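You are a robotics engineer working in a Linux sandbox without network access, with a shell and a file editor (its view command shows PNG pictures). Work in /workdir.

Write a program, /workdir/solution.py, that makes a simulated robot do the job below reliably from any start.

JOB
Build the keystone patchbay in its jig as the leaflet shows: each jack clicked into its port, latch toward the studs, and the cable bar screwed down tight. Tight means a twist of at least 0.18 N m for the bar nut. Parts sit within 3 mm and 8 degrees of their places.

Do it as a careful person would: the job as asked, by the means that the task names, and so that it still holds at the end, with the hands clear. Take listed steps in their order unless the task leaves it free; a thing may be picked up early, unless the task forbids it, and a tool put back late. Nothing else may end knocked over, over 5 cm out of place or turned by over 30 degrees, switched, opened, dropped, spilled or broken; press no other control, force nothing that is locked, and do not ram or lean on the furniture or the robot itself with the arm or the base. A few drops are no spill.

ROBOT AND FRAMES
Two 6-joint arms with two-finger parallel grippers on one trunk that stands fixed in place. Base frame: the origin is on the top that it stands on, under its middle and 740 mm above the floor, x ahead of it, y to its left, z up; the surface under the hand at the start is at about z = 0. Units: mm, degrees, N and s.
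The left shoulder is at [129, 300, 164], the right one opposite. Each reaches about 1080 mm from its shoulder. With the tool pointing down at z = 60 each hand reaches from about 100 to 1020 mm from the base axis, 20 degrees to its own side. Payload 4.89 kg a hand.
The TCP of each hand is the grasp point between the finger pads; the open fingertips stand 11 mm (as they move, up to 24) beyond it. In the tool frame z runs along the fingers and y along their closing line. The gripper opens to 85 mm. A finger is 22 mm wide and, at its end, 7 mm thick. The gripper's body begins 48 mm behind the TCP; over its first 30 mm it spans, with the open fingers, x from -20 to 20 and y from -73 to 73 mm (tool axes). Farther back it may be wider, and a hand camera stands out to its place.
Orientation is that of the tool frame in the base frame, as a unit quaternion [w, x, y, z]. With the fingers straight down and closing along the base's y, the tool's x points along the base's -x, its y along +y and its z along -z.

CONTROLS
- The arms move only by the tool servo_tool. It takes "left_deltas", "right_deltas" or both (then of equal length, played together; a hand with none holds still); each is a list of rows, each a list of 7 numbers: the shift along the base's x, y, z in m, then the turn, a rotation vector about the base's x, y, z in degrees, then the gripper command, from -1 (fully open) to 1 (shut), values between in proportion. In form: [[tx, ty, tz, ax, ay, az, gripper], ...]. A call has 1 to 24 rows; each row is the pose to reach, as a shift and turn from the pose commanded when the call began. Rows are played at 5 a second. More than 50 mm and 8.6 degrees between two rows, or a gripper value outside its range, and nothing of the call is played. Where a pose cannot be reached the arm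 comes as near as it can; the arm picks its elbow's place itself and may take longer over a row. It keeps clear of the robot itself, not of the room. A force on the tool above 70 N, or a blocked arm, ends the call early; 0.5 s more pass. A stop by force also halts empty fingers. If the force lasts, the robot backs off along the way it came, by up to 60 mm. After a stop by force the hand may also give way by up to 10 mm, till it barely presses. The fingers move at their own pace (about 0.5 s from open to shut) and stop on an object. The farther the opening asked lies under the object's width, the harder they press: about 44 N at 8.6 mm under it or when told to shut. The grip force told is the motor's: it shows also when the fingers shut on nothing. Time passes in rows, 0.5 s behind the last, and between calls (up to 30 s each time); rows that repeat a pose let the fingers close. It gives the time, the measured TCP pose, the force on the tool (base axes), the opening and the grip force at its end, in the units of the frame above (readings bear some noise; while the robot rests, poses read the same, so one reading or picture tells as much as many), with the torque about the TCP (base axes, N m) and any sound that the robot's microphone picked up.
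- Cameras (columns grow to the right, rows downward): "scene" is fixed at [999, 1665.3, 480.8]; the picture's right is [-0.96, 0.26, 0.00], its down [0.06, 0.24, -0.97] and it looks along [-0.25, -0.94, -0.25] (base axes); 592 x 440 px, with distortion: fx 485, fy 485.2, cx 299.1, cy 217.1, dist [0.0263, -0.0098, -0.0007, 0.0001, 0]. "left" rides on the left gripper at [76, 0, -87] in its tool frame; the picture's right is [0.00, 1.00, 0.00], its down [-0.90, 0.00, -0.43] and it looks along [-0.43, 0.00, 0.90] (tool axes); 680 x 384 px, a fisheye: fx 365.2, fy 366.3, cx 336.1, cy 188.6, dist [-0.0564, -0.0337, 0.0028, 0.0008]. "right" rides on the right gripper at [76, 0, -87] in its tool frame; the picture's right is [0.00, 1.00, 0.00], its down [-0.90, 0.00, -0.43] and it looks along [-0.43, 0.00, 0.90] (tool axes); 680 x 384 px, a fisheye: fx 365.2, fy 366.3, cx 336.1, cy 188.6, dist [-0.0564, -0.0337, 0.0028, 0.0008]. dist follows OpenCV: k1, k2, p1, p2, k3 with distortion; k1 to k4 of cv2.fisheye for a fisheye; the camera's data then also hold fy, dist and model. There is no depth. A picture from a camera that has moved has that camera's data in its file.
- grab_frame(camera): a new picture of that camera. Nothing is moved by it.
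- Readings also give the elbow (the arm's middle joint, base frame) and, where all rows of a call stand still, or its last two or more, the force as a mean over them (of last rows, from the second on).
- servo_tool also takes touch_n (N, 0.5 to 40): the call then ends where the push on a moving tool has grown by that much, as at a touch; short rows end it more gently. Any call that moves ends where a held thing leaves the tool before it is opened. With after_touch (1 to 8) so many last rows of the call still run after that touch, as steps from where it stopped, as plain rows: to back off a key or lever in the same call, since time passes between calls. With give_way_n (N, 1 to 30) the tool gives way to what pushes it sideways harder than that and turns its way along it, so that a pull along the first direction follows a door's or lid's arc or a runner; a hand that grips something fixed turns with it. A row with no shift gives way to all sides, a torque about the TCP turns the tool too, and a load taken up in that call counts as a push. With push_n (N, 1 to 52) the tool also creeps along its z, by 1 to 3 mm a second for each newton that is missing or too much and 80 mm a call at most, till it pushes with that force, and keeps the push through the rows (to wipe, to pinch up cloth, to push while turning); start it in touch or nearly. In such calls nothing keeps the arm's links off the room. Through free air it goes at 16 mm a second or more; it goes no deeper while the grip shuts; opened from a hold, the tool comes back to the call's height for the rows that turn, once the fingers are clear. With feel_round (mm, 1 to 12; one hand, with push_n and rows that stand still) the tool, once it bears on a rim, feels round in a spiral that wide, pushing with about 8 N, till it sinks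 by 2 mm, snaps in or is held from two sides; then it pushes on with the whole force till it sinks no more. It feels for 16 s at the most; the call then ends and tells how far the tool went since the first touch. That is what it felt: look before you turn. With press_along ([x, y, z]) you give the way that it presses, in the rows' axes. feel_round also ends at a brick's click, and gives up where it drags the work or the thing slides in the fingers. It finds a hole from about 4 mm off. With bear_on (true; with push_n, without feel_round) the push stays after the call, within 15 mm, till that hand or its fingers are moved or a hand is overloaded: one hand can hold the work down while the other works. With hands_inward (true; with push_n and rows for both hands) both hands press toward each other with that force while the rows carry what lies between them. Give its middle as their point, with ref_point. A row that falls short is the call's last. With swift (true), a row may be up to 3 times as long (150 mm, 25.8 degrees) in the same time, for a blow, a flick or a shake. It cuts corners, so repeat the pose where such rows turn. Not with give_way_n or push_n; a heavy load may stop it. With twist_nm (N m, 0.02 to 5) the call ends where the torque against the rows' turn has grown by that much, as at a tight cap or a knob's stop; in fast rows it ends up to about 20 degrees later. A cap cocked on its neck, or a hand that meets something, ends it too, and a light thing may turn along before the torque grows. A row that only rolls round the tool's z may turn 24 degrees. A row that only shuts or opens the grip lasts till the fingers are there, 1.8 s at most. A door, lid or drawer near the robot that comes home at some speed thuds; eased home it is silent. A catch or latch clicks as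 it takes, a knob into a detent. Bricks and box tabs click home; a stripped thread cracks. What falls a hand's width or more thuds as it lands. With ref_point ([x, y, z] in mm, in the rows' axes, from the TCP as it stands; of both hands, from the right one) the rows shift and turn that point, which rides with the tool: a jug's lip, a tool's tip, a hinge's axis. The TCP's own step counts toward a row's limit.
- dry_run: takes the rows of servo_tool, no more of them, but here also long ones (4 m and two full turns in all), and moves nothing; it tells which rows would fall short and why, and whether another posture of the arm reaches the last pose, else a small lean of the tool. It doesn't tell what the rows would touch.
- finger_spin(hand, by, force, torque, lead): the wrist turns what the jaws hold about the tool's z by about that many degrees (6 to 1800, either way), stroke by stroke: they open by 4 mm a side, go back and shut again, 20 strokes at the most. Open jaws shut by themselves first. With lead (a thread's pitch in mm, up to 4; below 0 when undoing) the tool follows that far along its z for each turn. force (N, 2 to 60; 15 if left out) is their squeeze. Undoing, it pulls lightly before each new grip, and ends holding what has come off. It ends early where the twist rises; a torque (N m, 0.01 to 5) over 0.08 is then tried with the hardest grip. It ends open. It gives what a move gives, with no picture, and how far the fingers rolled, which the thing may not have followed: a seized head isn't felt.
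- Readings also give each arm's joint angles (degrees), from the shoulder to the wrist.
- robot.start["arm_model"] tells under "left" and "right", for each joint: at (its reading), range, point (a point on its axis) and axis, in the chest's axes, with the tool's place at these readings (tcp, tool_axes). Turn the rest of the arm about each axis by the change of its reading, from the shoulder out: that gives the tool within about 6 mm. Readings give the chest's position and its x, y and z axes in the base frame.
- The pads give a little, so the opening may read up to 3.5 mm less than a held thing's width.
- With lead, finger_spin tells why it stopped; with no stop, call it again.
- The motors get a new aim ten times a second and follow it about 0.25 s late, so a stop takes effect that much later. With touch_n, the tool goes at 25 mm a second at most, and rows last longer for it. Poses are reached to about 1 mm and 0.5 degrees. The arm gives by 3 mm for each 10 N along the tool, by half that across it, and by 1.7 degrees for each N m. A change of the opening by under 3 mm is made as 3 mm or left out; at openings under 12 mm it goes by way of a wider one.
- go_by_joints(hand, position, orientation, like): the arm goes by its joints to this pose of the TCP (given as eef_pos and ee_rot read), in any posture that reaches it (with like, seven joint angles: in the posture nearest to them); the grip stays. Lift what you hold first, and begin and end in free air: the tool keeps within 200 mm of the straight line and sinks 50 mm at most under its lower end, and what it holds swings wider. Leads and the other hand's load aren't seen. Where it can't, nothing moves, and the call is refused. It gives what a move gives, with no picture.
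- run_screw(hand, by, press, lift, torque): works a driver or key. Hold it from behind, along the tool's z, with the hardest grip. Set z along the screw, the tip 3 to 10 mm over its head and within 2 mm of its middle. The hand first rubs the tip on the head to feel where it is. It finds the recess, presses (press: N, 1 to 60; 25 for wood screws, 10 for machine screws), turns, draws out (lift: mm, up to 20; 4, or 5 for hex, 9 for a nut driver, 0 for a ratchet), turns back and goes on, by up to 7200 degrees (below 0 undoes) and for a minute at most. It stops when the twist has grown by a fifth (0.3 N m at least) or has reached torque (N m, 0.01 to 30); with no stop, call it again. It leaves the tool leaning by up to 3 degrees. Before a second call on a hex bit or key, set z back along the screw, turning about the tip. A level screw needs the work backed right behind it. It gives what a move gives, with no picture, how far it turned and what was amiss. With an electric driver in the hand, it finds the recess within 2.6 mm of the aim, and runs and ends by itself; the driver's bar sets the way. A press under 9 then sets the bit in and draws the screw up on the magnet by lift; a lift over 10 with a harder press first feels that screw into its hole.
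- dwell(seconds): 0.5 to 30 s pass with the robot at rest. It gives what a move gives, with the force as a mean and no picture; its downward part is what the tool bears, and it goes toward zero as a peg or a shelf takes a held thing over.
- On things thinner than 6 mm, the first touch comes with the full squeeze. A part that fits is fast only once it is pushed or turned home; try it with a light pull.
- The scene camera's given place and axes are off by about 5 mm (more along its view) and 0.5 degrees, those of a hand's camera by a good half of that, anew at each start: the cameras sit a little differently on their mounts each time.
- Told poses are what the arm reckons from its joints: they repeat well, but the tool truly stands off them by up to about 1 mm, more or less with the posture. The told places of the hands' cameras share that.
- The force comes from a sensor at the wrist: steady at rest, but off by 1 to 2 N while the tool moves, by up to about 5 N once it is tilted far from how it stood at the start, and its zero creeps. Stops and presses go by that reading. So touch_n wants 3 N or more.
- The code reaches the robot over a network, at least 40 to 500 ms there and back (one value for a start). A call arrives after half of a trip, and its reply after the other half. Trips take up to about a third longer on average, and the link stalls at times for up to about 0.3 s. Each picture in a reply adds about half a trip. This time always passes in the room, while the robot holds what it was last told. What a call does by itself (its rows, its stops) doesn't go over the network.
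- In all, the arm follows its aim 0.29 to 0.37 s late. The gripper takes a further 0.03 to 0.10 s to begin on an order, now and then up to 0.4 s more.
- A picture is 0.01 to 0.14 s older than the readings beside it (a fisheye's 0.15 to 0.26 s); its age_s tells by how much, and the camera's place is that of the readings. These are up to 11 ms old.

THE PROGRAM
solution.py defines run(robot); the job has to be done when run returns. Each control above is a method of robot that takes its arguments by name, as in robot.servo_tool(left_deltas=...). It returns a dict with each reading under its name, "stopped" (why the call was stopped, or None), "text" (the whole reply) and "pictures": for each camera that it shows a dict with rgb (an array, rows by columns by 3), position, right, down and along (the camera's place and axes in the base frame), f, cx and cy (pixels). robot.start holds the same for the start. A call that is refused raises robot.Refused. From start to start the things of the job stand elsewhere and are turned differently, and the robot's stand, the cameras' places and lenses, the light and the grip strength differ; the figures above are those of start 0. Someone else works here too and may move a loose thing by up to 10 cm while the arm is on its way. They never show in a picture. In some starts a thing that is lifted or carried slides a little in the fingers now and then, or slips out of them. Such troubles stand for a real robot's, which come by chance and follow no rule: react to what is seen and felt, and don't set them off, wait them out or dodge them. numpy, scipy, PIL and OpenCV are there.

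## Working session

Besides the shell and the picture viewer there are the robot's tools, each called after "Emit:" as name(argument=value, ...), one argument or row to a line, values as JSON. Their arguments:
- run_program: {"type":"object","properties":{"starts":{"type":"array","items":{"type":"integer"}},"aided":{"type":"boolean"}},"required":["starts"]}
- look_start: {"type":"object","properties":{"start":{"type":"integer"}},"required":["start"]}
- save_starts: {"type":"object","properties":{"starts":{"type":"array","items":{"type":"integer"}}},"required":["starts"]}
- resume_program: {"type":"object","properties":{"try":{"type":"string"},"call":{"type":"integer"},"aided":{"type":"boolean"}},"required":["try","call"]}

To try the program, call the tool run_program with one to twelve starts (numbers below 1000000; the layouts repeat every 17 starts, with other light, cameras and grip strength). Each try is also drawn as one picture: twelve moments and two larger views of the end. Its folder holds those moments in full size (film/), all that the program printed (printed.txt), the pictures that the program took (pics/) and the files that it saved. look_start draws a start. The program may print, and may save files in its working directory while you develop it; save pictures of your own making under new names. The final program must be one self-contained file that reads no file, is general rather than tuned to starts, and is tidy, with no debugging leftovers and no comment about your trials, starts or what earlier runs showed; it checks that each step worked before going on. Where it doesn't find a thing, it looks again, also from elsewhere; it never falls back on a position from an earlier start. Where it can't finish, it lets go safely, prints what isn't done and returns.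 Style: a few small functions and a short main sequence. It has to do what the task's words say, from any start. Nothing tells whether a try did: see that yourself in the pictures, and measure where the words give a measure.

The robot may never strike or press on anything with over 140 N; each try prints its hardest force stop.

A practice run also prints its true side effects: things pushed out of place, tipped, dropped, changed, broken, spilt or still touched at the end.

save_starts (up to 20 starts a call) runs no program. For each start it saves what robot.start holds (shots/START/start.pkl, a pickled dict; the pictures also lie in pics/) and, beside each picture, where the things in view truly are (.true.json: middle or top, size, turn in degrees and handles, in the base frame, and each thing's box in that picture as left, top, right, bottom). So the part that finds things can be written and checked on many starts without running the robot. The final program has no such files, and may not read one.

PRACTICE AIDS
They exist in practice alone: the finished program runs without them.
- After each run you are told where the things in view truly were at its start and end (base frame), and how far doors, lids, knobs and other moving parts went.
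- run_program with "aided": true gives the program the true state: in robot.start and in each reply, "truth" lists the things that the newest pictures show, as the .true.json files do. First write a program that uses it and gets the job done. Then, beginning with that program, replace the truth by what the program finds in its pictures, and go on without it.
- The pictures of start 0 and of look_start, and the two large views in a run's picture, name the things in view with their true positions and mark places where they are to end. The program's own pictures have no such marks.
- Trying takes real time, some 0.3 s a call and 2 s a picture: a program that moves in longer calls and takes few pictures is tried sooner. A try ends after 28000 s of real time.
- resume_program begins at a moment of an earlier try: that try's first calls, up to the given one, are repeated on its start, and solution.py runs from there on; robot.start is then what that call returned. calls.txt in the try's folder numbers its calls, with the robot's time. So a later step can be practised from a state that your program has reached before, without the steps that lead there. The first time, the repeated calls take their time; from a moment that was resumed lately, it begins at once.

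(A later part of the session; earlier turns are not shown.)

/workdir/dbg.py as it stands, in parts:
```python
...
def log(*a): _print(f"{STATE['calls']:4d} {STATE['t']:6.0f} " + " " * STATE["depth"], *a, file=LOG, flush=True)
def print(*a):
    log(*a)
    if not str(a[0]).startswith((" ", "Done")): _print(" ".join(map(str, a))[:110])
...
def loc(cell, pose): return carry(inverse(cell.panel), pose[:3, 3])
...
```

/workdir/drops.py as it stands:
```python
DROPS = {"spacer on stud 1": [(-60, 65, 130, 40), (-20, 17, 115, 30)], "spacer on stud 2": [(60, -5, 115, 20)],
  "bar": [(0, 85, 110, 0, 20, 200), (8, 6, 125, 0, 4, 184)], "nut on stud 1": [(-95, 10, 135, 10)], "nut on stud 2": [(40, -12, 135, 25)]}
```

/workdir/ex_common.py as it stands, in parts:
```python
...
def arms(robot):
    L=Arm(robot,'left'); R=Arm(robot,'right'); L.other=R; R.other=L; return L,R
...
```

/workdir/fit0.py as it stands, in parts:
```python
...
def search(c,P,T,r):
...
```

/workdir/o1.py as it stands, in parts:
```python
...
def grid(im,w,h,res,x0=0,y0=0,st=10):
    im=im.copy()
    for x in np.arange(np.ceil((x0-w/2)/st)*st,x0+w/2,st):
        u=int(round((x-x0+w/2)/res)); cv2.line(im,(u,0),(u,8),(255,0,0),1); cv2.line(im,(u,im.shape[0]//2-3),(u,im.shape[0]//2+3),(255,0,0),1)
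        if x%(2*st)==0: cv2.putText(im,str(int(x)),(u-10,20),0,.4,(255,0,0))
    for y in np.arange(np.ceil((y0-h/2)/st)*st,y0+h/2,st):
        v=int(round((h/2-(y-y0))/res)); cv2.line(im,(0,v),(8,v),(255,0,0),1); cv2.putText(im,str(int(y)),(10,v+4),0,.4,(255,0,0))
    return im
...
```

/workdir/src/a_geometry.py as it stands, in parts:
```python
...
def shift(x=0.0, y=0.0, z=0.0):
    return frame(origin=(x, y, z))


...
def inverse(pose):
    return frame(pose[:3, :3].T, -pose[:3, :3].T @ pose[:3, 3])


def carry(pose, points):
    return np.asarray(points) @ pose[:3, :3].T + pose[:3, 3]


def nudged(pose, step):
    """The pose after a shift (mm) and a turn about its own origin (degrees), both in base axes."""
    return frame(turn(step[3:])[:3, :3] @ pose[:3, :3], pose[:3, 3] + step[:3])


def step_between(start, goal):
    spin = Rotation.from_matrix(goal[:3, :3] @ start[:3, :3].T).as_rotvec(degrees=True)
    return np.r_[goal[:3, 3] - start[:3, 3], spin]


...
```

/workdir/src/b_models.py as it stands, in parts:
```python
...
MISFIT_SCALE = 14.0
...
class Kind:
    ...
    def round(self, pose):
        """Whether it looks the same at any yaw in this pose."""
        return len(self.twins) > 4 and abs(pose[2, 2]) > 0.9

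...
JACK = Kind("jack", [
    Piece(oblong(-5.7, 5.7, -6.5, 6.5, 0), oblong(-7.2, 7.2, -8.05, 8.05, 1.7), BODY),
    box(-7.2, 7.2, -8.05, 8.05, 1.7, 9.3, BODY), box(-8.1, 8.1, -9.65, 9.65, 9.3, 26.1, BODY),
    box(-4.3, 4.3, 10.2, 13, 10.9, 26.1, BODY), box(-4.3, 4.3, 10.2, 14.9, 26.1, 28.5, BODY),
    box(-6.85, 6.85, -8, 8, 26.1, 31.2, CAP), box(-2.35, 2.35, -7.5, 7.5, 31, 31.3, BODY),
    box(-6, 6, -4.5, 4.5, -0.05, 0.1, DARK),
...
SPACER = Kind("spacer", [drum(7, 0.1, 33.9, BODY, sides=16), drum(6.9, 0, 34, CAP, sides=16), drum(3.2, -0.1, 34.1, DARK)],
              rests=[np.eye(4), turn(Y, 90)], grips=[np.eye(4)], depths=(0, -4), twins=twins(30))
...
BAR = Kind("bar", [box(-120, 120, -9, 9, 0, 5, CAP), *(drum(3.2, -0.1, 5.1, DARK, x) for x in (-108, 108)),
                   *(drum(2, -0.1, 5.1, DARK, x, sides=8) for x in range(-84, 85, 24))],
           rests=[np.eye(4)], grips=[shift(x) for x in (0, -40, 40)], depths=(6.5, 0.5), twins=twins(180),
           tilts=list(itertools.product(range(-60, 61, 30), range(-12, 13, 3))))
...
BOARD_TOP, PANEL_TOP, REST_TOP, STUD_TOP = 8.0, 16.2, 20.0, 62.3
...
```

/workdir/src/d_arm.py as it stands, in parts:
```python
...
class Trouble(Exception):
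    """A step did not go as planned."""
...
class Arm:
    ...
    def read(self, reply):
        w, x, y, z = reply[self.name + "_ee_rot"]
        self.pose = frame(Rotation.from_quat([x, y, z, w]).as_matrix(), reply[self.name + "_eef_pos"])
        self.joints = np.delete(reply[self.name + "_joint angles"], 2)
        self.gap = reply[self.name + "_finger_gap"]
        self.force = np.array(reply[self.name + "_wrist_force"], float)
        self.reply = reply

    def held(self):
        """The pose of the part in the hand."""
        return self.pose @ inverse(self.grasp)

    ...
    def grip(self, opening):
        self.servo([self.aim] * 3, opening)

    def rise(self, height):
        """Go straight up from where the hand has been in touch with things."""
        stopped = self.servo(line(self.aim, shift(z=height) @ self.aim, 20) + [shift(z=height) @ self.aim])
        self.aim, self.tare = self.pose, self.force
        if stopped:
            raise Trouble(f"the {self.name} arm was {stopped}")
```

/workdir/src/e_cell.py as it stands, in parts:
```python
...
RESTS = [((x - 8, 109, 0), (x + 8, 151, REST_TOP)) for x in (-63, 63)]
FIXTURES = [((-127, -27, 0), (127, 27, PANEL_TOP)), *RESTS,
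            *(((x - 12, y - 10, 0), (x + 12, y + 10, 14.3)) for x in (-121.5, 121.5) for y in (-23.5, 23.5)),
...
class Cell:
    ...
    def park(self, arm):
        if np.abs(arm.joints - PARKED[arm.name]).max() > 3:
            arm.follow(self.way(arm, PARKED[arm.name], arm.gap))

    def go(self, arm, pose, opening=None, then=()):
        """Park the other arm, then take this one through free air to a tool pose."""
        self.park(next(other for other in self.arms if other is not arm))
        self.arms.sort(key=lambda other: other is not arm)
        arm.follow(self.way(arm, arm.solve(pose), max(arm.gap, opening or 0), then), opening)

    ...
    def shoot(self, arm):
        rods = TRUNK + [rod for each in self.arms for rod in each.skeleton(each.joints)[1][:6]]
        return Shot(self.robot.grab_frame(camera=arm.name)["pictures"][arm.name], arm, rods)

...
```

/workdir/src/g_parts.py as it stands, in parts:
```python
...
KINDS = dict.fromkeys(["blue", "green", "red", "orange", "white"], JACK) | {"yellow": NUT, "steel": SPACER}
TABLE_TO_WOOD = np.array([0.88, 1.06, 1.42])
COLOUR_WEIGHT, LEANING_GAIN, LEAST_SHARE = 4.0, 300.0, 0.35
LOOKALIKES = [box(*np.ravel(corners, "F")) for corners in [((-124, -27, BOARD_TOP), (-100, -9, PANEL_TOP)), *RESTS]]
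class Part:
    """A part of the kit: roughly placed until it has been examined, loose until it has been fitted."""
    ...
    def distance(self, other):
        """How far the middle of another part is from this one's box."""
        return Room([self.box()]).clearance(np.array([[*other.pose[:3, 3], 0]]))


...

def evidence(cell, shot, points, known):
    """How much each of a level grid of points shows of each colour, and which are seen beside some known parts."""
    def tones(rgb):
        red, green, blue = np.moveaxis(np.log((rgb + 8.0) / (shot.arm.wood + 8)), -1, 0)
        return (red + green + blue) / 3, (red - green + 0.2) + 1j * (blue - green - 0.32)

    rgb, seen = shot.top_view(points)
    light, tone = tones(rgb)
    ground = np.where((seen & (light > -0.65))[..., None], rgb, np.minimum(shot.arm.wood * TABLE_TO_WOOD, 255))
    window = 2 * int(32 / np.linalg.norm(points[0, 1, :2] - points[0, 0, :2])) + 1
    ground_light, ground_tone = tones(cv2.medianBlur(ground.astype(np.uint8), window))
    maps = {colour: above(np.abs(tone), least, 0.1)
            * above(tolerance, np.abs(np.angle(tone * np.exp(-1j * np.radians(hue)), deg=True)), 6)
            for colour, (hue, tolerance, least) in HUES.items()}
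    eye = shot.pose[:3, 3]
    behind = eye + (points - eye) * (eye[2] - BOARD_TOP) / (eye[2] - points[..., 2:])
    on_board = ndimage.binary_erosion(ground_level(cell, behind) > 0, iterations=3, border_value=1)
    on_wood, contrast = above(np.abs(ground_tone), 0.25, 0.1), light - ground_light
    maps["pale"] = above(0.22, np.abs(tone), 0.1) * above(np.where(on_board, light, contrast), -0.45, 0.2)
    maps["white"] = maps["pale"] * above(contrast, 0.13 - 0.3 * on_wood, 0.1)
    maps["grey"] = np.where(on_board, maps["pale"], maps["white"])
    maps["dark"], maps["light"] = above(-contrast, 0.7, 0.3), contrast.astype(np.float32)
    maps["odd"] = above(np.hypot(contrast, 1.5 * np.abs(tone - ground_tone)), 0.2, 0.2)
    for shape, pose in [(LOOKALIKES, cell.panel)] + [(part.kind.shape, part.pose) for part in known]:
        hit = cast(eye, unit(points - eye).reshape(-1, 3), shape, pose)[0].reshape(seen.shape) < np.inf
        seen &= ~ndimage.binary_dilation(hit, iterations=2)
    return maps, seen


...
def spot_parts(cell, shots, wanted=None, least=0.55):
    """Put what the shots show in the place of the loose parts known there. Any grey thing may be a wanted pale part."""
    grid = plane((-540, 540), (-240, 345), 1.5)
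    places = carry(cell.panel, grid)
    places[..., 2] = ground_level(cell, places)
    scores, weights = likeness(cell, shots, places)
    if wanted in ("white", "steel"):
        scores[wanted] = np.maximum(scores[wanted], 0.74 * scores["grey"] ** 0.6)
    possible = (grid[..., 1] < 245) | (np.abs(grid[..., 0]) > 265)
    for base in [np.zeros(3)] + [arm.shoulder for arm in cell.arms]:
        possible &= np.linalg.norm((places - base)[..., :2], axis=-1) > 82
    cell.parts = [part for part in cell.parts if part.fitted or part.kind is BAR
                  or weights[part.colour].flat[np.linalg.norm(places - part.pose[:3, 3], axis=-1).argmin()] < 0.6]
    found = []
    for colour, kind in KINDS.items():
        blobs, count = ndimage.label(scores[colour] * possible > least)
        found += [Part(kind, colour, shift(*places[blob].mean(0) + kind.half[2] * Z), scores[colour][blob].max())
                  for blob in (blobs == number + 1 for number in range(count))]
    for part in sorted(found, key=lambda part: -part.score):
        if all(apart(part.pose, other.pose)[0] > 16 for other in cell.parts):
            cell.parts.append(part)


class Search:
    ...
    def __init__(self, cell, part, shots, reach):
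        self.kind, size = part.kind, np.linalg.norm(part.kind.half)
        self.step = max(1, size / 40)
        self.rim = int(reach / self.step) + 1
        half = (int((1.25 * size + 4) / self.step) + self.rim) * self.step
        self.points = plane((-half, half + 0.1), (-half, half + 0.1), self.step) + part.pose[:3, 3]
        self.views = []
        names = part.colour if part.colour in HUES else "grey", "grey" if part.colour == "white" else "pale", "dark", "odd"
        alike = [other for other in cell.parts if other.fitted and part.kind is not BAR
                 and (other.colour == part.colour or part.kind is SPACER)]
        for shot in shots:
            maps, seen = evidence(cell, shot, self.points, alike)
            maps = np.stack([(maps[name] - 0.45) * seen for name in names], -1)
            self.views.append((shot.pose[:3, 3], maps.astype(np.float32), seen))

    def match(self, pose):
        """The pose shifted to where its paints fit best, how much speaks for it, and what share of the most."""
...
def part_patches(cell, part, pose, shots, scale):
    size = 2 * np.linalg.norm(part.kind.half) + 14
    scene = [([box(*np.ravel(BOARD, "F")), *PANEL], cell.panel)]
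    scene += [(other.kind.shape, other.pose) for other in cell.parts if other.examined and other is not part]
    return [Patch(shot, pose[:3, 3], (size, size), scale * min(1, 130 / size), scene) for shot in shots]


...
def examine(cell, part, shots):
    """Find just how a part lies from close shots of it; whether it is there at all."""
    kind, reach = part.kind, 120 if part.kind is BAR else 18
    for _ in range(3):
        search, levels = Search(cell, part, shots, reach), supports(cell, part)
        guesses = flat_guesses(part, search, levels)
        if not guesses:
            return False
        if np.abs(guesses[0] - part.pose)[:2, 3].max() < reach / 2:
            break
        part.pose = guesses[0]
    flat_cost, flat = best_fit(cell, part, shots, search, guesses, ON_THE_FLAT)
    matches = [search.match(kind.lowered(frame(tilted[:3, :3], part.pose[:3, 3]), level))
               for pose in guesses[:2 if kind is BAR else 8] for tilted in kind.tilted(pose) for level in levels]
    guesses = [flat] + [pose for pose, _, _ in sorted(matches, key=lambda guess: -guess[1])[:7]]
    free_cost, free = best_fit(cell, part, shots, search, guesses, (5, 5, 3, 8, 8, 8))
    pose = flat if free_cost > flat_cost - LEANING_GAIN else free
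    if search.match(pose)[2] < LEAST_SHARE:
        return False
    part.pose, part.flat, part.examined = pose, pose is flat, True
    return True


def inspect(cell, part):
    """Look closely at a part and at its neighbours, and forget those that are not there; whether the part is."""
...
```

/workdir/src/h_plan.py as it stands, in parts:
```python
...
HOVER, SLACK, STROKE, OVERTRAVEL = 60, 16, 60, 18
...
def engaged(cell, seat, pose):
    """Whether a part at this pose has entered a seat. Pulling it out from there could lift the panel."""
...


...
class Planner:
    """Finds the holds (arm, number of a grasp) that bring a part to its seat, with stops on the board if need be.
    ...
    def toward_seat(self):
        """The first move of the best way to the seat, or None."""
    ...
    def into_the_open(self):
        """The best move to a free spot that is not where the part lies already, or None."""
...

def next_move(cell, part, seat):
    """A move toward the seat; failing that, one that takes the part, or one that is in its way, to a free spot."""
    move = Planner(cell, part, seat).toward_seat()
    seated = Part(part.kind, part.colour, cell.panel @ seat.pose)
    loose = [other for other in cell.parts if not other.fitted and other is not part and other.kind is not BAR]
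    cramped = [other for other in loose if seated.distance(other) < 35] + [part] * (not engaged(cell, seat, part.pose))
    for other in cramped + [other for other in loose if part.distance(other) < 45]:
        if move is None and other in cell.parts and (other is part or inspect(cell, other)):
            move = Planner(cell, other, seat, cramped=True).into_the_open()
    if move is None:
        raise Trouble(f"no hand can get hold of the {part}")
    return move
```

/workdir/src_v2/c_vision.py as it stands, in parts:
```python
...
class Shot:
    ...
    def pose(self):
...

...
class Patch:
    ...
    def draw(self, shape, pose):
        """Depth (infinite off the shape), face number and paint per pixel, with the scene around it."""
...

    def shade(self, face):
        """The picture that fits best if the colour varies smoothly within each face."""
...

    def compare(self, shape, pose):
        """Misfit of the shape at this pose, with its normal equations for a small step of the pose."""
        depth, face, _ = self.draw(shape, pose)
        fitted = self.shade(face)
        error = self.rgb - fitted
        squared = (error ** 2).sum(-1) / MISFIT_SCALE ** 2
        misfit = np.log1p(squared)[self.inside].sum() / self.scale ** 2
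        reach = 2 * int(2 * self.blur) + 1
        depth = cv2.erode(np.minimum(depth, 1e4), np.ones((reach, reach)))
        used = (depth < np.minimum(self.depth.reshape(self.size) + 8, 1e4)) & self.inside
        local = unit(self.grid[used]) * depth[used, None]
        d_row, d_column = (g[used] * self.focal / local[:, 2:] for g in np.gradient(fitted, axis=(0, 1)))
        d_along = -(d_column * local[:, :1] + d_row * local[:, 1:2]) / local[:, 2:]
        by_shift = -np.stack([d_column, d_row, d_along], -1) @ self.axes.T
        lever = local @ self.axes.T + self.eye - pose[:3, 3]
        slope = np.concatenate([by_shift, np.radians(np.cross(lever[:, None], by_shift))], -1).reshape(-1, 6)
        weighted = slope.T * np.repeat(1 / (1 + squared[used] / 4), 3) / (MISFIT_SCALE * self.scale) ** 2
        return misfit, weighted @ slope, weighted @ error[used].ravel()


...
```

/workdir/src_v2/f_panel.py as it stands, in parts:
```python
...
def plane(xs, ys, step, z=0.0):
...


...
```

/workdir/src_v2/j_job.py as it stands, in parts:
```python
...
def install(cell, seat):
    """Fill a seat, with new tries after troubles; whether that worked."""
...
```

View /workdir/v/a.png

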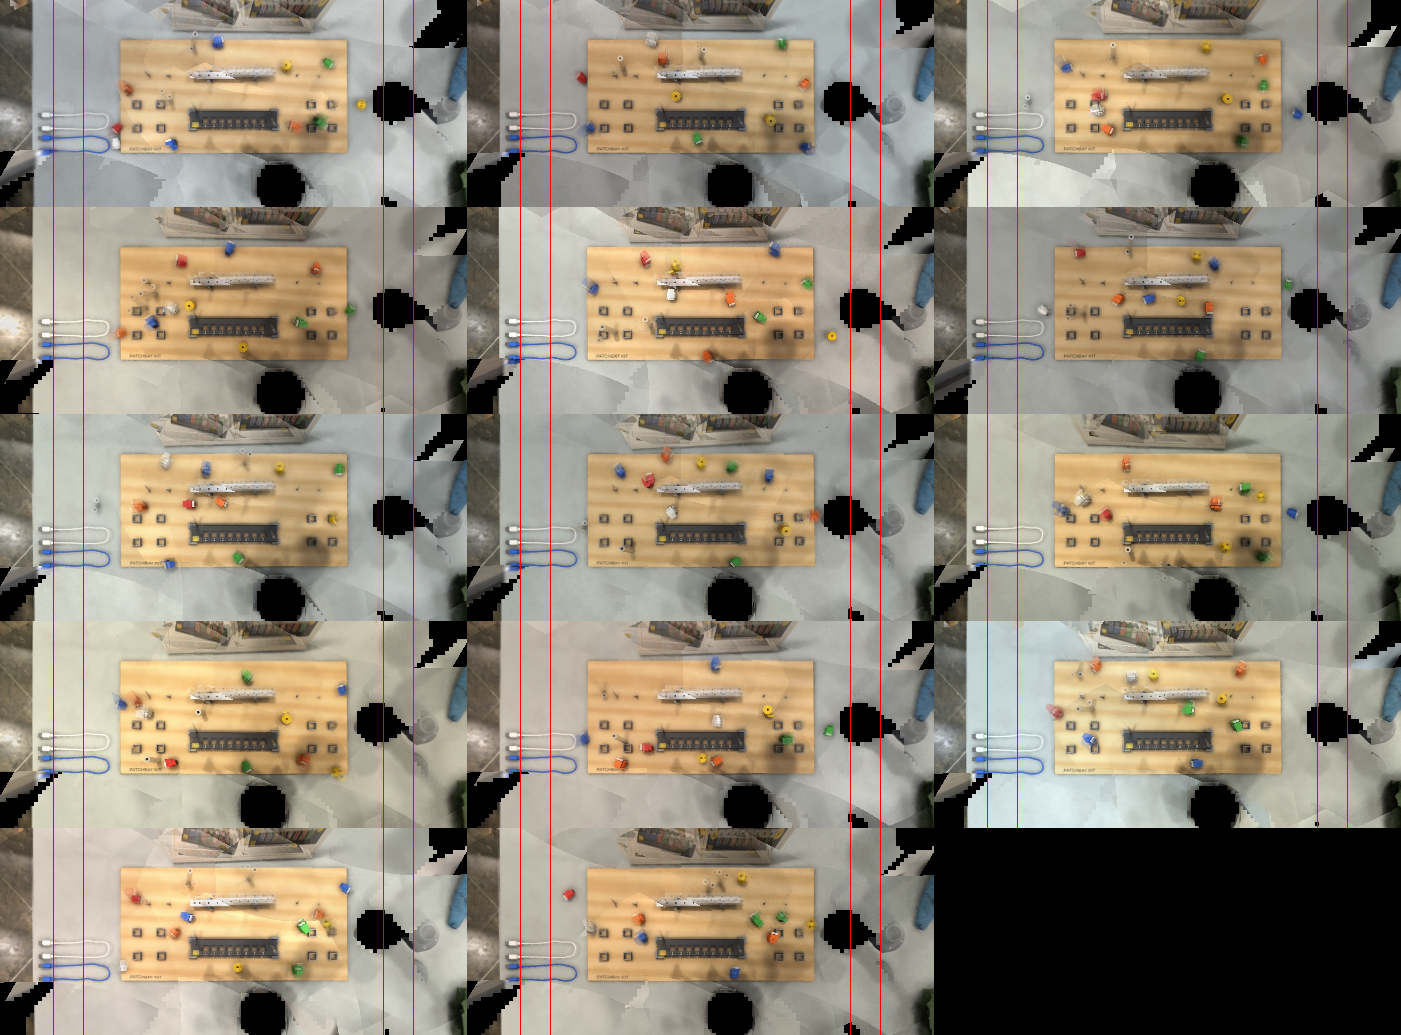

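```bash
cd /workdir; python3 - <<'E'
def sub(f,a,b):
    s=open(f).read(); assert s.count(a)==1,(f,a,s.count(a)); open(f,'w').write(s.replace(a,b))
f='src/g_parts.py'
sub(f,'''def evidence(''','''def within_bounds(cell, points):
    """Which points are places for a part: short of the leads' plugs, the leaflet and the robot's feet."""
    x, y, _ = np.moveaxis(carry(inverse(cell.panel), points), -1, 0)
    feet = [np.linalg.norm((points - foot)[..., :2], axis=-1) for foot in [0] + [arm.shoulder for arm in cell.arms]]
    return (x > -520) & ((y < 255) | (np.abs(x) > 265)) & (np.min(feet, axis=0) > 75)


def evidence(''')
sub(f,'''    grid = plane((-540, 540), (-240, 345), 1.5)
    places = carry(cell.panel, grid)
''','''    places = carry(cell.panel, plane((-540, 600), (-260, 345), 1.5))
''')
sub(f,'''        scores[wanted] = np.maximum(scores[wanted], 0.74 * scores["grey"] ** 0.6)
    possible = (grid[..., 1] < 245) | (np.abs(grid[..., 0]) > 265)
    for base in [np.zeros(3)] + [arm.shoulder for arm in cell.arms]:
        possible &= np.linalg.norm((places - base)[..., :2], axis=-1) > 82
''','''        scores[wanted] = np.maximum(scores[wanted], 0.74 * np.abs(scores["grey"]) ** 0.6)
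    if wanted == "steel":
        scores["white"] *= 0
''')
sub(f,"    found = []\n    for colour, kind in KINDS.items():\n        blobs, count = ndimage.label(scores[colour] * possible > least)",
      "    found, possible = [], within_bounds(cell, places)\n    for colour, kind in KINDS.items():\n        blobs, count = ndimage.label(scores[colour] * possible > least)")
sub(f,'''        alike = [other for other in cell.parts if other.fitted and part.kind is not BAR
                 and (other.colour == part.colour or part.kind is SPACER)]''',
'''        alike = [other for other in cell.parts if (other.fitted or other.kind is BAR) and part.kind is not BAR
                 and (other.colour == part.colour or part.kind is SPACER)]''')
sub(f,'''    if search.match(pose)[2] < LEAST_SHARE:
        return False
''','''    patches = part_patches(cell, part, pose, shots, 2)
    with_it, without = np.sum([patch.misfits(kind.shape, pose) for patch in patches], axis=0)
    if search.match(pose)[2] < LEAST_SHARE or with_it >= MOST_LEFT * without or not within_bounds(cell, pose[:3, 3]):
        return False
''')
sub(f,"COLOUR_WEIGHT, LEANING_GAIN, LEAST_SHARE = 4.0, 300.0, 0.35","COLOUR_WEIGHT, LEANING_GAIN, LEAST_SHARE, MOST_LEFT = 4.0, 300.0, 0.35, 0.7")
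f='src/c_vision.py'
sub(f,'''    def compare(self''','''    def misfits(self, shape, pose):
        """The misfit on and about a shape at this pose: with it in the scene, and without it."""
        depth, face, _ = self.draw(shape, pose)
        near = ndimage.binary_dilation(depth < np.inf, iterations=6) & self.inside
        errors = (self.rgb - self.shade(faces) for faces in (face, self.face))
        return [np.log1p((error ** 2).sum(-1) / MISFIT_SCALE ** 2)[near].sum() for error in errors]

    def compare(self''')
f='src/e_cell.py'
sub(f,"FIXTURES = [((-127, -27, 0), (127, 27, PANEL_TOP)), *RESTS,","LEADS = (-590, -112, 0), (-374, 30, 5)\nFIXTURES = [((-127, -27, 0), (127, 27, PANEL_TOP)), *RESTS, LEADS,")
f='src/h_plan.py'
s=open(f).read()
i=s.index("def next_move(")
s=s[:i]+'''def next_move(cell, part, seat):
    """A move toward the seat; failing that, one that takes the part, or one that is in its way, to a free spot."""
    seated = Part(part.kind, part.colour, cell.panel @ seat.pose)
    loose = [other for other in cell.parts if not other.fitted and other is not part and other.kind is not BAR]
    at_seat, beside = ([other for other in loose if place.distance(other) < 45] for place in (seated, part))
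    move = Planner(cell, part, seat).toward_seat()
    if move is None:
        for other in at_seat + beside:
            if other in cell.parts:
                inspect(cell, other)
        move = Planner(cell, part, seat).toward_seat()
    for other in at_seat + [part] * (not engaged(cell, seat, part.pose)) + beside:
        if move is None and other in cell.parts:
            move = Planner(cell, other, seat, cramped=True).into_the_open()
    if move is None or move.part not in cell.parts:
        raise Trouble(f"no hand can get hold of the {part}")
    return move
'''
open(f,'w').write(s)
E
cat > inj.py <<'E'

NAMES = {"jack": "panel jack", "spacer": "spacer tube", "nut": "bar nut", "bar": "cable bar"}
INJ = dict(n=collections.Counter(), rng=None)
_take = take
def take(cell, move):
    _take(cell, move)
    tag, arm = STATE["marks"][-1]["tag"], move.arm
    rng = INJ["rng"] = INJ["rng"] or np.random.default_rng(int(abs(move.start[:3, 3].sum()) * 1000))
    if INJ["n"][tag] >= 2 or rng.random() > CHANCE[move.part.kind.name]: return
    INJ["n"][tag] += 1
    a, b = (shift(z=HOVER) @ p @ arm.grasp for p in (move.start, move.end))
    arm.rise(HOVER)
    for t in (min(rng.uniform(-0.1, 1.4), 1), 1, 0):
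        try: cell.go(arm, nudged(a, step_between(a, b) * max(t, 0) + np.r_[rng.normal(0, 8, 2), rng.uniform(0, 50), rng.normal(0, 4, 3)])); break
        except Trouble as e:
            if "left the tool" in str(e): raise
    at = loc(cell, arm.held()); arm.grip(arm.gap + 14); arm.grip(0); cell.shoot(arm)
    raise Trouble(f"INJECTED at {at.round()}")
_locate2 = locate
def locate(cell, seat):
    part = _locate2(cell, seat)
    T = [t for t in STATE["truth"] if t["name"] == NAMES[seat.kind.name]]
    if not T or min(np.linalg.norm(t["centre"] - part.pose[:3, 3]) for t in T) > 4: log("Trouble FALSE FIND", part, loc(cell, part.pose))
    return part
def build(cell, to_do):
    for seat in to_do[:]:
        if install(cell, seat): print(f"Done: {seat.name}."); to_do.remove(seat)
        elif seat.kind is not JACK: break
    cell.park(cell.arms[0])
E
echo 'CHANCE = dict(jack=0.3, spacer=0.6, bar=0.6, nut=0.6)' > drops.py
export OMP_NUM_THREADS=1; python3 g1.py | tail -26 | grep True; ./build.sh dbg.py drops.py inj.py
```

```text
561 (-55, 61, 15) steel True [-55.06  60.19  15.01] [0.69 0.41 0.47 0.58]
655 (-4, 96, 15) steel True [-4.17 94.73 15.07] [0.91 0.37 0.55 0.62]
952 (12, 46, 15) steel True [11.88 46.33 15.09] [0.76 0.51 0.78 0.66]
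```

Emit:
run_program(
  starts=[21,24,25,27],
  aided=true,
)

```text
start 21: the program ran to its end; ended at 4982 s after 2122 calls; force stops 0; side effects: none; picture: runs/030_start21/film.png
truly, at the start (base frame, mm): spacer tube middle [534.0, 395.0, 25.0], turned -94.0 degrees; spacer tube middle [392.0, 210.0, 25.0], turned -96.0 degrees; cable bar middle [355.0, 249.0, 23.0], turned -135.0 degrees; panel jack middle [480.0, 590.0, 17.0], turned -56.0 degrees; panel jack middle [-15.0, 181.0, 17.0], turned 100.0 degrees; panel jack middle [465.0, 299.0, 17.0], turned 81.0 degrees; panel jack middle [250.0, 6.0, 17.0], turned 168.0 degrees; panel jack middle [528.0, 282.0, 17.0], turned 17.0 degrees; panel jack middle [603.0, 502.0, 11.0], turned 7.0 degrees; panel jack middle [122.0, 44.0, 17.0], turned -38.0 degrees; panel jack middle [231.0, 390.0, 17.0], turned 23.0 degrees; bar nut middle [364.0, 340.0, 16.0], turned 44.0 degrees; bar nut middle [125.0, 199.0, 16.0], turned -105.0 degrees; patchbay leaflet middle [537.0, 93.0, 133.0], turned -136.0 degrees; keystone panel middle [263.0, 341.0, 35.0], turned -135.0 degrees; patchbay kit board middle [313.0, 291.0, 10.0], turned -135.0 degrees
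truly, at the end (base frame, mm): spacer tube middle [349.0, 407.0, 34.0], turned -111.0 degrees; spacer tube middle [196.0, 254.0, 34.0], turned 38.0 degrees; cable bar middle [273.0, 331.0, 53.0], turned 45.0 degrees; panel jack middle [321.0, 401.0, 24.0], turned -135.0 degrees; panel jack middle [304.0, 385.0, 25.0], turned -135.0 degrees; panel jack middle [287.0, 368.0, 25.0], turned -135.0 degrees; panel jack middle [202.0, 283.0, 24.0], turned -135.0 degrees; panel jack middle [253.0, 334.0, 24.0], turned -134.0 degrees; panel jack middle [236.0, 317.0, 25.0], turned -135.0 degrees; panel jack middle [192.0, -246.0, 13.0], turned -179.0 degrees; panel jack middle [270.0, 351.0, 25.0], turned -135.0 degrees; bar nut middle [350.0, 407.0, 63.0], turned 74.0 degrees; bar nut middle [197.0, 254.0, 63.0], turned -115.0 degrees
Trouble with the blue jack in port 1: the left arm did not get through: stopped in row 4 (left hand): the held
Trouble with the orange jack in port 3: the orange jack is not in the fingers as it should be.
Trouble with the orange jack in port 3: INJECTED at [75. 72. 96.].
Trouble with the orange jack in port 3: INJECTED at [62. 43. 95.].
Trouble with the orange jack in port 7: the right arm did not get through: stopped in row 8 (right hand): the 
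Trouble with the orange jack in port 7: no orange jack was found.
Trouble with the orange jack in port 7: no orange jack was found.
Trouble with the orange jack in port 7: no orange jack was found.
Trouble with the orange jack in port 7: no orange jack was found.
Trouble with the orange jack in port 7: no orange jack was found.
Trouble with the orange jack in port 7: no orange jack was found.
Trouble with the orange jack in port 7: no orange jack was found.
Trouble with the orange jack in port 7: no orange jack was found.
Trouble with the orange jack in port 7: no orange jack was found.
Trouble with the green jack in port 4: INJECTED at [-14.  72.  82.].
Trouble with the green jack in port 4: the green jack is no longer where it was.
Trouble with the green jack in port 4: INJECTED at [ 8. 67. 87.].
Trouble with the green jack in port 8: INJECTED at [ 86.  62. 122.].
Trouble with the red jack in port 6: INJECTED at [ 20.  19. 116.].
Trouble with the red jack in port 6: INJECTED at [ 27.  -4. 120.].
Trouble with the spacer on stud 2: INJECTED at [ 52. 122.  96.].
Trouble with the spacer on stud 2: the steel spacer is not in the fingers as it should be.
Trouble with the spacer on stud 2: INJECTED at [ 59.  83. 111.].
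Not done: the orange jack in port 7.
sim 4981.5 real 5863 calls 2122

start 24: the program ran to its end; ended at 3500 s after 1477 calls; force stops 0; side effects: none; picture: runs/030_start24/film.png
truly, at the start (base frame, mm): spacer tube middle [372.0, 522.0, 25.0], turned -16.0 degrees; spacer tube middle [525.0, 573.0, 17.0], turned -119.0 degrees; cable bar middle [355.0, 249.0, 23.0], turned -135.0 degrees; panel jack middle [560.0, 379.0, 17.0], turned -145.0 degrees; panel jack middle [235.0, 78.0, 17.0], turned 169.0 degrees; panel jack middle [494.0, 256.0, 17.0], turned 55.0 degrees; panel jack middle [331.0, 140.0, 17.0], turned 129.0 degrees; panel jack middle [367.0, 352.0, 17.0], turned -151.0 degrees; panel jack middle [477.0, 338.0, 17.0], turned -168.0 degrees; panel jack middle [64.0, 65.0, 17.0], turned -124.0 degrees; panel jack middle [136.0, 332.0, 17.0], turned -55.0 degrees; bar nut middle [101.0, 163.0, 16.0], turned -65.0 degrees; bar nut middle [406.0, 197.0, 16.0], turned -13.0 degrees; patchbay leaflet middle [520.0, 87.0, 133.0], turned -132.0 degrees; white network lead middle [581.0, 665.0, 3.0]; blue network lead middle [532.0, 713.0, 3.0]
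truly, at the end (base frame, mm): spacer tube middle [349.0, 405.0, 34.0], turned -3.0 degrees; spacer tube middle [196.0, 253.0, 34.0], turned 112.0 degrees; cable bar middle [272.0, 329.0, 53.0], turned -135.0 degrees; panel jack middle [320.0, 401.0, 24.0], turned -135.0 degrees; panel jack middle [303.0, 384.0, 25.0], turned -135.0 degrees; panel jack middle [286.0, 367.0, 25.0], turned -135.0 degrees; panel jack middle [331.0, 139.0, 17.0], turned 130.0 degrees; panel jack middle [252.0, 333.0, 25.0], turned -134.0 degrees; panel jack middle [235.0, 316.0, 25.0], turned -135.0 degrees; panel jack middle [219.0, 299.0, 24.0], turned -135.0 degrees; panel jack middle [135.0, 331.0, 17.0], turned -55.0 degrees; bar nut middle [196.0, 253.0, 63.0], turned 123.0 degrees; bar nut middle [349.0, 406.0, 63.0], turned 60.0 degrees
Trouble with the blue jack in port 2: INJECTED at [ -6.  52. 120.].
Trouble with the blue jack in port 2: INJECTED at [ 24.  63. 130.].
Trouble with the orange jack in port 3: INJECTED at [-80.  71. 110.].
Trouble with the orange jack in port 3: INJECTED at [ -5.  61. 110.].
Trouble with the orange jack in port 7: INJECTED at [252.  64. 113.].
Trouble with the green jack in port 4: the right arm finds no clear way.
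Trouble with the green jack in port 4: the right arm finds no clear way.
Trouble with the green jack in port 4: the left arm finds no clear way.
Trouble with the green jack in port 4: the right arm finds no clear way.
Trouble with the green jack in port 4: the right arm finds no clear way.
Trouble with the green jack in port 4: the left arm finds no clear way.
Trouble with the green jack in port 4: the right arm finds no clear way.
Trouble with the green jack in port 4: the left arm finds no clear way.
Trouble with the green jack in port 4: the right arm finds no clear way.
Trouble with the green jack in port 4: the left arm finds no clear way.
Trouble with the green jack in port 8: the left arm finds no clear way.
Trouble with the green jack in port 8: the right arm finds no clear way.
Trouble with the green jack in port 8: the right arm finds no clear way.
Trouble with the green jack in port 8: the right arm finds no clear way.
Trouble with the green jack in port 8: the right arm finds no clear way.
Trouble with the green jack in port 8: the left arm finds no clear way.
Trouble with the green jack in port 8: the left arm finds no clear way.
Trouble with the green jack in port 8: the right arm finds no clear way.
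Trouble with the green jack in port 8: the left arm finds no clear way.
Trouble with the green jack in port 8: the left arm finds no clear way.
Trouble with the spacer on stud 1: INJECTED at [-110.   19.  118.].
Trouble with the spacer on stud 1: INJECTED at [-146.   67.  102.].
Trouble with the spacer on stud 2: INJECTED at [ 80.  79. 120.].
Trouble with the spacer on stud 2: INJECTED at [ 82.  27. 117.].
Trouble with the cable bar on the spacers: INJECTED at [  5.  91. 143.].
Trouble with the nut on stud 2: INJECTED at [153.  25. 113.].
Trouble with the nut on stud 2: INJECTED at [136.  77.  76.].
Not done: the green jack in port 4, the green jack in port 8.
sim 3499.8 real 4622 calls 1477

start 25: the program ran to its end; ended at 4368 s after 2366 calls; force stops 0; side effects: none; picture: runs/030_start25/film.png
truly, at the start (base frame, mm): spacer tube middle [339.0, 493.0, 25.0], turned -113.0 degrees; spacer tube middle [243.0, 449.0, 25.0], turned 143.0 degrees; cable bar middle [390.0, 284.0, 23.0], turned -135.0 degrees; panel jack middle [564.0, 545.0, 17.0], turned 68.0 degrees; panel jack middle [77.0, 69.0, 9.0], turned -116.0 degrees; panel jack middle [532.0, 322.0, 17.0], turned 8.0 degrees; panel jack middle [51.0, 228.0, 17.0], turned 131.0 degrees; panel jack middle [538.0, 478.0, 17.0], turned 129.0 degrees; panel jack middle [463.0, 460.0, 17.0], turned -151.0 degrees; panel jack middle [258.0, 218.0, 17.0], turned 87.0 degrees; panel jack middle [230.0, 122.0, 17.0], turned -90.0 degrees; bar nut middle [182.0, 98.0, 16.0], turned -24.0 degrees; bar nut middle [155.0, 286.0, 16.0], turned 74.0 degrees; patchbay leaflet middle [575.0, 146.0, 133.0], turned -137.0 degrees; blue network lead middle [567.0, 749.0, 3.0]; patchbay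 kit board middle [348.0, 327.0, 10.0], turned -135.0 degrees
truly, at the end (base frame, mm): spacer tube middle [332.0, 608.0, 7.0], turned -22.0 degrees; spacer tube middle [385.0, 442.0, 34.0], turned -158.0 degrees; cable bar middle [390.0, 285.0, 23.0], turned -135.0 degrees; panel jack middle [356.0, 437.0, 25.0], turned -135.0 degrees; panel jack middle [339.0, 420.0, 25.0], turned -134.0 degrees; panel jack middle [322.0, 403.0, 25.0], turned -136.0 degrees; panel jack middle [237.0, 318.0, 24.0], turned -135.0 degrees; panel jack middle [288.0, 369.0, 25.0], turned -135.0 degrees; panel jack middle [271.0, 352.0, 26.0], turned -135.0 degrees; panel jack middle [385.0, 238.0, 17.0], turned -17.0 degrees; panel jack middle [305.0, 386.0, 25.0], turned -135.0 degrees; bar nut middle [182.0, 98.0, 16.0], turned -24.0 degrees; bar nut middle [155.0, 286.0, 16.0], turned 74.0 degrees
Trouble with the blue jack in port 2: INJECTED at [ 15.  77. 112.].
Trouble with the blue jack in port 2: INJECTED at [ 59.  90. 101.].
Trouble with the blue jack in port 2: the left arm did not get through: stopped in row 23 (left hand): the hel
Trouble with the blue jack in port 2: the left arm did not get through: stopped in row 13 (left hand): the hel
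Trouble with the orange jack in port 3: the orange jack has slid in the fingers.
Trouble with the orange jack in port 7: INJECTED at [ 12.  68. 115.].
Trouble with the orange jack in port 7: INJECTED at [  2.  59. 123.].
Trouble with the orange jack in port 7: the right arm did not get through: stopped in row 6 (right hand): the 
Trouble with the orange jack in port 7: no hand can get hold of the orange jack.
Trouble with the orange jack in port 7: no hand can get hold of the orange jack.
Trouble with the orange jack in port 7: no hand can get hold of the orange jack.
Trouble with the orange jack in port 7: no hand can get hold of the orange jack.
Trouble with the orange jack in port 7: no hand can get hold of the orange jack.
Trouble with the orange jack in port 7: no hand can get hold of the orange jack.
Trouble with the orange jack in port 7: no hand can get hold of the orange jack.
Trouble with the green jack in port 8: INJECTED at [ 87.  31. 108.].
Trouble with the red jack in port 6: INJECTED at [-119.   79.   84.].
Trouble with the spacer on stud 2: no steel spacer was found.
Trouble with the spacer on stud 2: no steel spacer was found.
Trouble with the spacer on stud 2: no steel spacer was found.
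Trouble with the spacer on stud 2: no steel spacer was found.
Trouble with the spacer on stud 2: no steel spacer was found.
Trouble with the spacer on stud 2: no steel spacer was found.
Trouble with the spacer on stud 2: no steel spacer was found.
Trouble with the spacer on stud 2: no steel spacer was found.
Trouble with the spacer on stud 2: no steel spacer was found.
Trouble with the spacer on stud 2: no steel spacer was found.
Not done: the orange jack in port 7, the spacer on stud 2, the cable bar on the spacers, the nut on stud 1, th
sim 4368.0 real 4871 calls 2366

start 27: the program ran to its end; ended at 2084 s after 1041 calls; force stops 0; side effects: none; picture: runs/030_start27/film.png
truly, at the start (base frame, mm): spacer tube middle [388.0, 346.0, 25.0], turned 36.0 degrees; spacer tube middle [378.0, 542.0, 25.0], turned 145.0 degrees; cable bar middle [355.0, 249.0, 23.0], turned -135.0 degrees; panel jack middle [577.0, 497.0, 17.0], turned -22.0 degrees; panel jack middle [142.0, 0.0, 17.0], turned -174.0 degrees; panel jack middle [546.0, 461.0, 17.0], turned -143.0 degrees; panel jack middle [185.0, 373.0, 17.0], turned 25.0 degrees; panel jack middle [498.0, 466.0, 17.0], turned 84.0 degrees; panel jack middle [344.0, 516.0, 17.0], turned -82.0 degrees; panel jack middle [85.0, 242.0, 17.0], turned -33.0 degrees; panel jack middle [364.0, 185.0, 17.0], turned 47.0 degrees; bar nut middle [204.0, 187.0, 16.0], turned 165.0 degrees; patchbay leaflet middle [516.0, 77.0, 133.0], turned -133.0 degrees; keystone panel middle [263.0, 341.0, 35.0], turned -135.0 degrees; patchbay kit board middle [313.0, 291.0, 10.0], turned -135.0 degrees; white network lead middle [580.0, 665.0, 3.0]
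truly, at the end (base frame, mm): spacer tube middle [362.0, 287.0, 14.0], turned 105.0 degrees; spacer tube middle [378.0, 542.0, 25.0], turned 145.0 degrees; cable bar middle [355.0, 249.0, 23.0], turned -135.0 degrees; panel jack middle [322.0, 402.0, 24.0], turned -135.0 degrees; panel jack middle [305.0, 385.0, 24.0], turned -135.0 degrees; panel jack middle [220.0, 301.0, 25.0], turned -134.0 degrees; panel jack middle [271.0, 351.0, 24.0], turned -134.0 degrees; panel jack middle [254.0, 334.0, 25.0], turned -135.0 degrees; panel jack middle [237.0, 317.0, 24.0], turned -135.0 degrees; panel jack middle [288.0, 368.0, 25.0], turned -135.0 degrees; panel jack middle [203.0, 283.0, 25.0], turned -136.0 degrees; bar nut middle [-14.0, 195.0, 16.0], turned 10.0 degrees; bar nut middle [204.0, 187.0, 16.0], turned 164.0 degrees
Trouble with the blue jack in port 1: INJECTED at [-270.   79.   93.].
Trouble with the blue jack in port 1: the left arm did not get through: stopped in row 5 (left hand): the held
Trouble with the blue jack in port 2: INJECTED at [  3.  38. 126.].
Trouble with the green jack in port 4: INJECTED at [ 42. -58. 111.].
Trouble with the green jack in port 4: INJECTED at [ 22.  58. 108.].
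Trouble with the green jack in port 8: the green jack has slid in the fingers.
Trouble with the green jack in port 8: the green jack has slid in the fingers.
Trouble with the white jack in port 5: the right arm did not get through: stopped in row 10 (right hand): the 
Trouble with the white jack in port 5: the right arm was stopped in row 5 (right hand): the held thing left th
Trouble with the white jack in port 5: INJECTED at [ 71.  51. 101.].
Trouble with the spacer on stud 1: INJECTED at [-101.   16.  123.].
Trouble with the spacer on stud 1: no hand can get hold of the steel spacer.
Trouble with the spacer on stud 1: no hand can get hold of the steel spacer.
Trouble with the spacer on stud 1: no hand can get hold of the steel spacer.
Trouble with the spacer on stud 1: no hand can get hold of the steel spacer.
Trouble with the spacer on stud 1: no hand can get hold of the steel spacer.
Trouble with the spacer on stud 1: no hand can get hold of the steel spacer.
Trouble with the spacer on stud 1: no hand can get hold of the steel spacer.
Trouble with the spacer on stud 1: no hand can get hold of the steel spacer.
Trouble with the spacer on stud 1: no hand can get hold of the steel spacer.
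Not done: the spacer on stud 1, the spacer on stud 2, the cable bar on the spacers, the nut on stud 1, the nut
sim 2083.6 real 2614 calls 1041
```

```bash
cd /workdir; for r in 21 24 25 27; do grep -c "FALSE" runs/030_start$r/log.txt; done; grep -n "green" runs/030_start24/log.txt | grep -v LOCATE | cut -c1-170 | head -14; echo; grep -B12 -A12 "port 7: the right arm did not" runs/030_start21/log.txt | cut -c1-200 | sed 's/; the commanded.*//' | tail -22
```

```text
1
0
0
0
3:  69    146  spotted [('white', 0, 130, 0.0), ('red', -150, 152, 0.98), ('white', -84, 65, 0.98), ('blue', -237, 180, 0.97), ('green', 99, -83, 0.97), ('green', 92, 189
42: 174    359  spotted [('white', 0, 130, 0.0), ('orange', 339, 53, 0.96), ('steel', -350, 22, 0.94), ('white', -83, 65, 0.94), ('yellow', 1, 203, 0.94), ('red', -150, 1
60: 237    481  spotted [('white', 0, 130, 0.0), ('orange', 339, 53, 0.96), ('steel', -350, 22, 0.94), ('orange', -105, 225, 0.93), ('green', 99, -84, 0.94), ('yellow', 2
105: 376    786  spotted [('white', 0, 130, 0.0), ('orange', 339, 53, 0.96), ('yellow', 239, 11, 0.93), ('orange', 67, 73, 0.95), ('yellow', 1, 203, 0.94), ('green', 92, 
137: 466    970  spotted [('white', 0, 130, 0.0), ('red', -149, 152, 0.93), ('steel', -204, -50, 0.81), ('steel', -347, 22, 0.78), ('white', -215, -68, 0.65), ('yellow', 
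165: 542   1133  examine green True [ 96.6 -83.2  16.1] flat | panel jack true-est [0.2 1.4 0.9] tilt 90 est 90
166: 542   1133  MOVE green right [ 96.6 -83.2  16.1] -> [-0.  72.  16.1] lean 30 30 width 24.6 
167: 547   1133  Trouble with the green jack in port 4: the right arm finds no clear way.
169: 553   1159  examine green True [ 96.5 -83.6  16.1] flat | panel jack true-est [0.4 1.  0.9] tilt 90 est 90
170: 553   1159  MOVE green right [ 96.5 -83.6  16.1] -> [-0.  72.  16.1] lean 15 15 width 24.6 
171: 560   1180  Trouble with the green jack in port 4: the right arm finds no clear way.
173: 566   1187  examine green True [ 96.6 -83.4  16.1] flat | panel jack true-est [0.4 1.2 0.9] tilt 90 est 90
174: 566   1187  MOVE green left [ 96.6 -83.4  16.1] -> [-0.  72.  16.1] lean 45 45 width 24.6 
175: 574   1213  Trouble with the green jack in port 4: the left arm finds no clear way.

 429   1043  panel [ 0.7  0.3  0.  -0.   0.   0. ]
 429   1043     seated [-0.3  0.7  0.2  0.  -0.   0. ] 0.64
 429   1043  Done: the orange jack in port 3.
 429   1043  LOCATE the orange jack in port 7
 435   1054  examine orange True [310.  110.7  16.3] flat | panel jack true-est [-0.5  0.7  0.9] tilt 90 est 90
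 435   1054  MOVE orange right [310.  110.7  16.3] -> [90.  72.  23.7] lean 30 60 width 24.6 
 439   1068  seen_at [-0.5  0.6  0.   0.   0.  -0.2] | panel jack true-est [0.  0.1 0.9] tilt 90 est 90
 441   1074    servo_ {'touch_n': 6} z 35.9 F [-2.8, -0.7, 1.9] Tz 0.22 gap 40.8 
 445   1082    servo_ {} z 244.2 F [-0.4, 0.6, 0.9] Tz 0.02 gap 0.0 stopped in row 8 (right hand): the held thing left the tool
 447   1086  Trouble with the orange jack in port 7: the right arm did not get through: stopped in row 8 (right hand): the held thing left the tool
 447   1086  LOCATE the orange jack in port 7
 453   1096  examine orange False [325.4 284.8  13.9] flat | panel jack true-est [15.  96.5  3.4] tilt 90 est 68
 459   1108  spotted [('white', 0, 130, 0.0), ('red', -354, 126, 0.89), ('white', -146, 231, 0.94), ('steel', 1, 184, 0.95), ('yellow', -70, 73, 0.93), ('green', -10, -53, 0.92), ('steel', -229, 153, 
 486   1161  spotted [('white', 0, 130, 0.0), ('steel', 598, 344, 0.63), ('yellow', 198, 3, 0.97), ('yellow', -71, 72, 0.97), ('green', -11, -54, 0.97), ('steel', 1, 184, 0.96), ('green', 245, 226, 0.
 514   1221  spotted [('white', 0, 130, 0.0), ('steel', 598, 344, 0.63), ('yellow', -71, 72, 0.98), ('green', -12, -54, 0.97), ('yellow', 198, 3, 0.97), ('red', -355, 125, 0.96), ('steel', -230, 153, 
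 514   1221  Trouble with the orange jack in port 7: no orange jack was found.
 514   1221  LOCATE the orange jack in port 7
 546   1297  spotted [('white', 0, 130, 0.0), ('steel', 598, 344, 0.63), ('yellow', -71, 72, 0.98), ('green', -11, -54, 0.97), ('green', 244, 226, 0.97), ('yellow', 198, 3, 0.97), ('steel', 1, 184, 0.
 574   1357  spotted [('white', 0, 130, 0.0), ('steel', 598, 344, 0.63), ('yellow', 198, 3, 0.97), ('yellow', -71, 73, 0.97), ('steel', 1, 184, 0.96), ('green', 245, 227, 0.96), ('green', -11, -53, 0.
 602   1416  spotted [('white', 0, 130, 0.0), ('steel', 598, 344, 0.63), ('yellow', 198, 3, 0.97), ('green', -11, -54, 0.97), ('steel', -230, 154, 0.97), ('yellow', -71, 73, 0.97), ('red', -354, 125, 
 602   1416  Trouble with the orange jack in port 7: no orange jack was found.
 602   1416  LOCATE the orange jack in port 7
```

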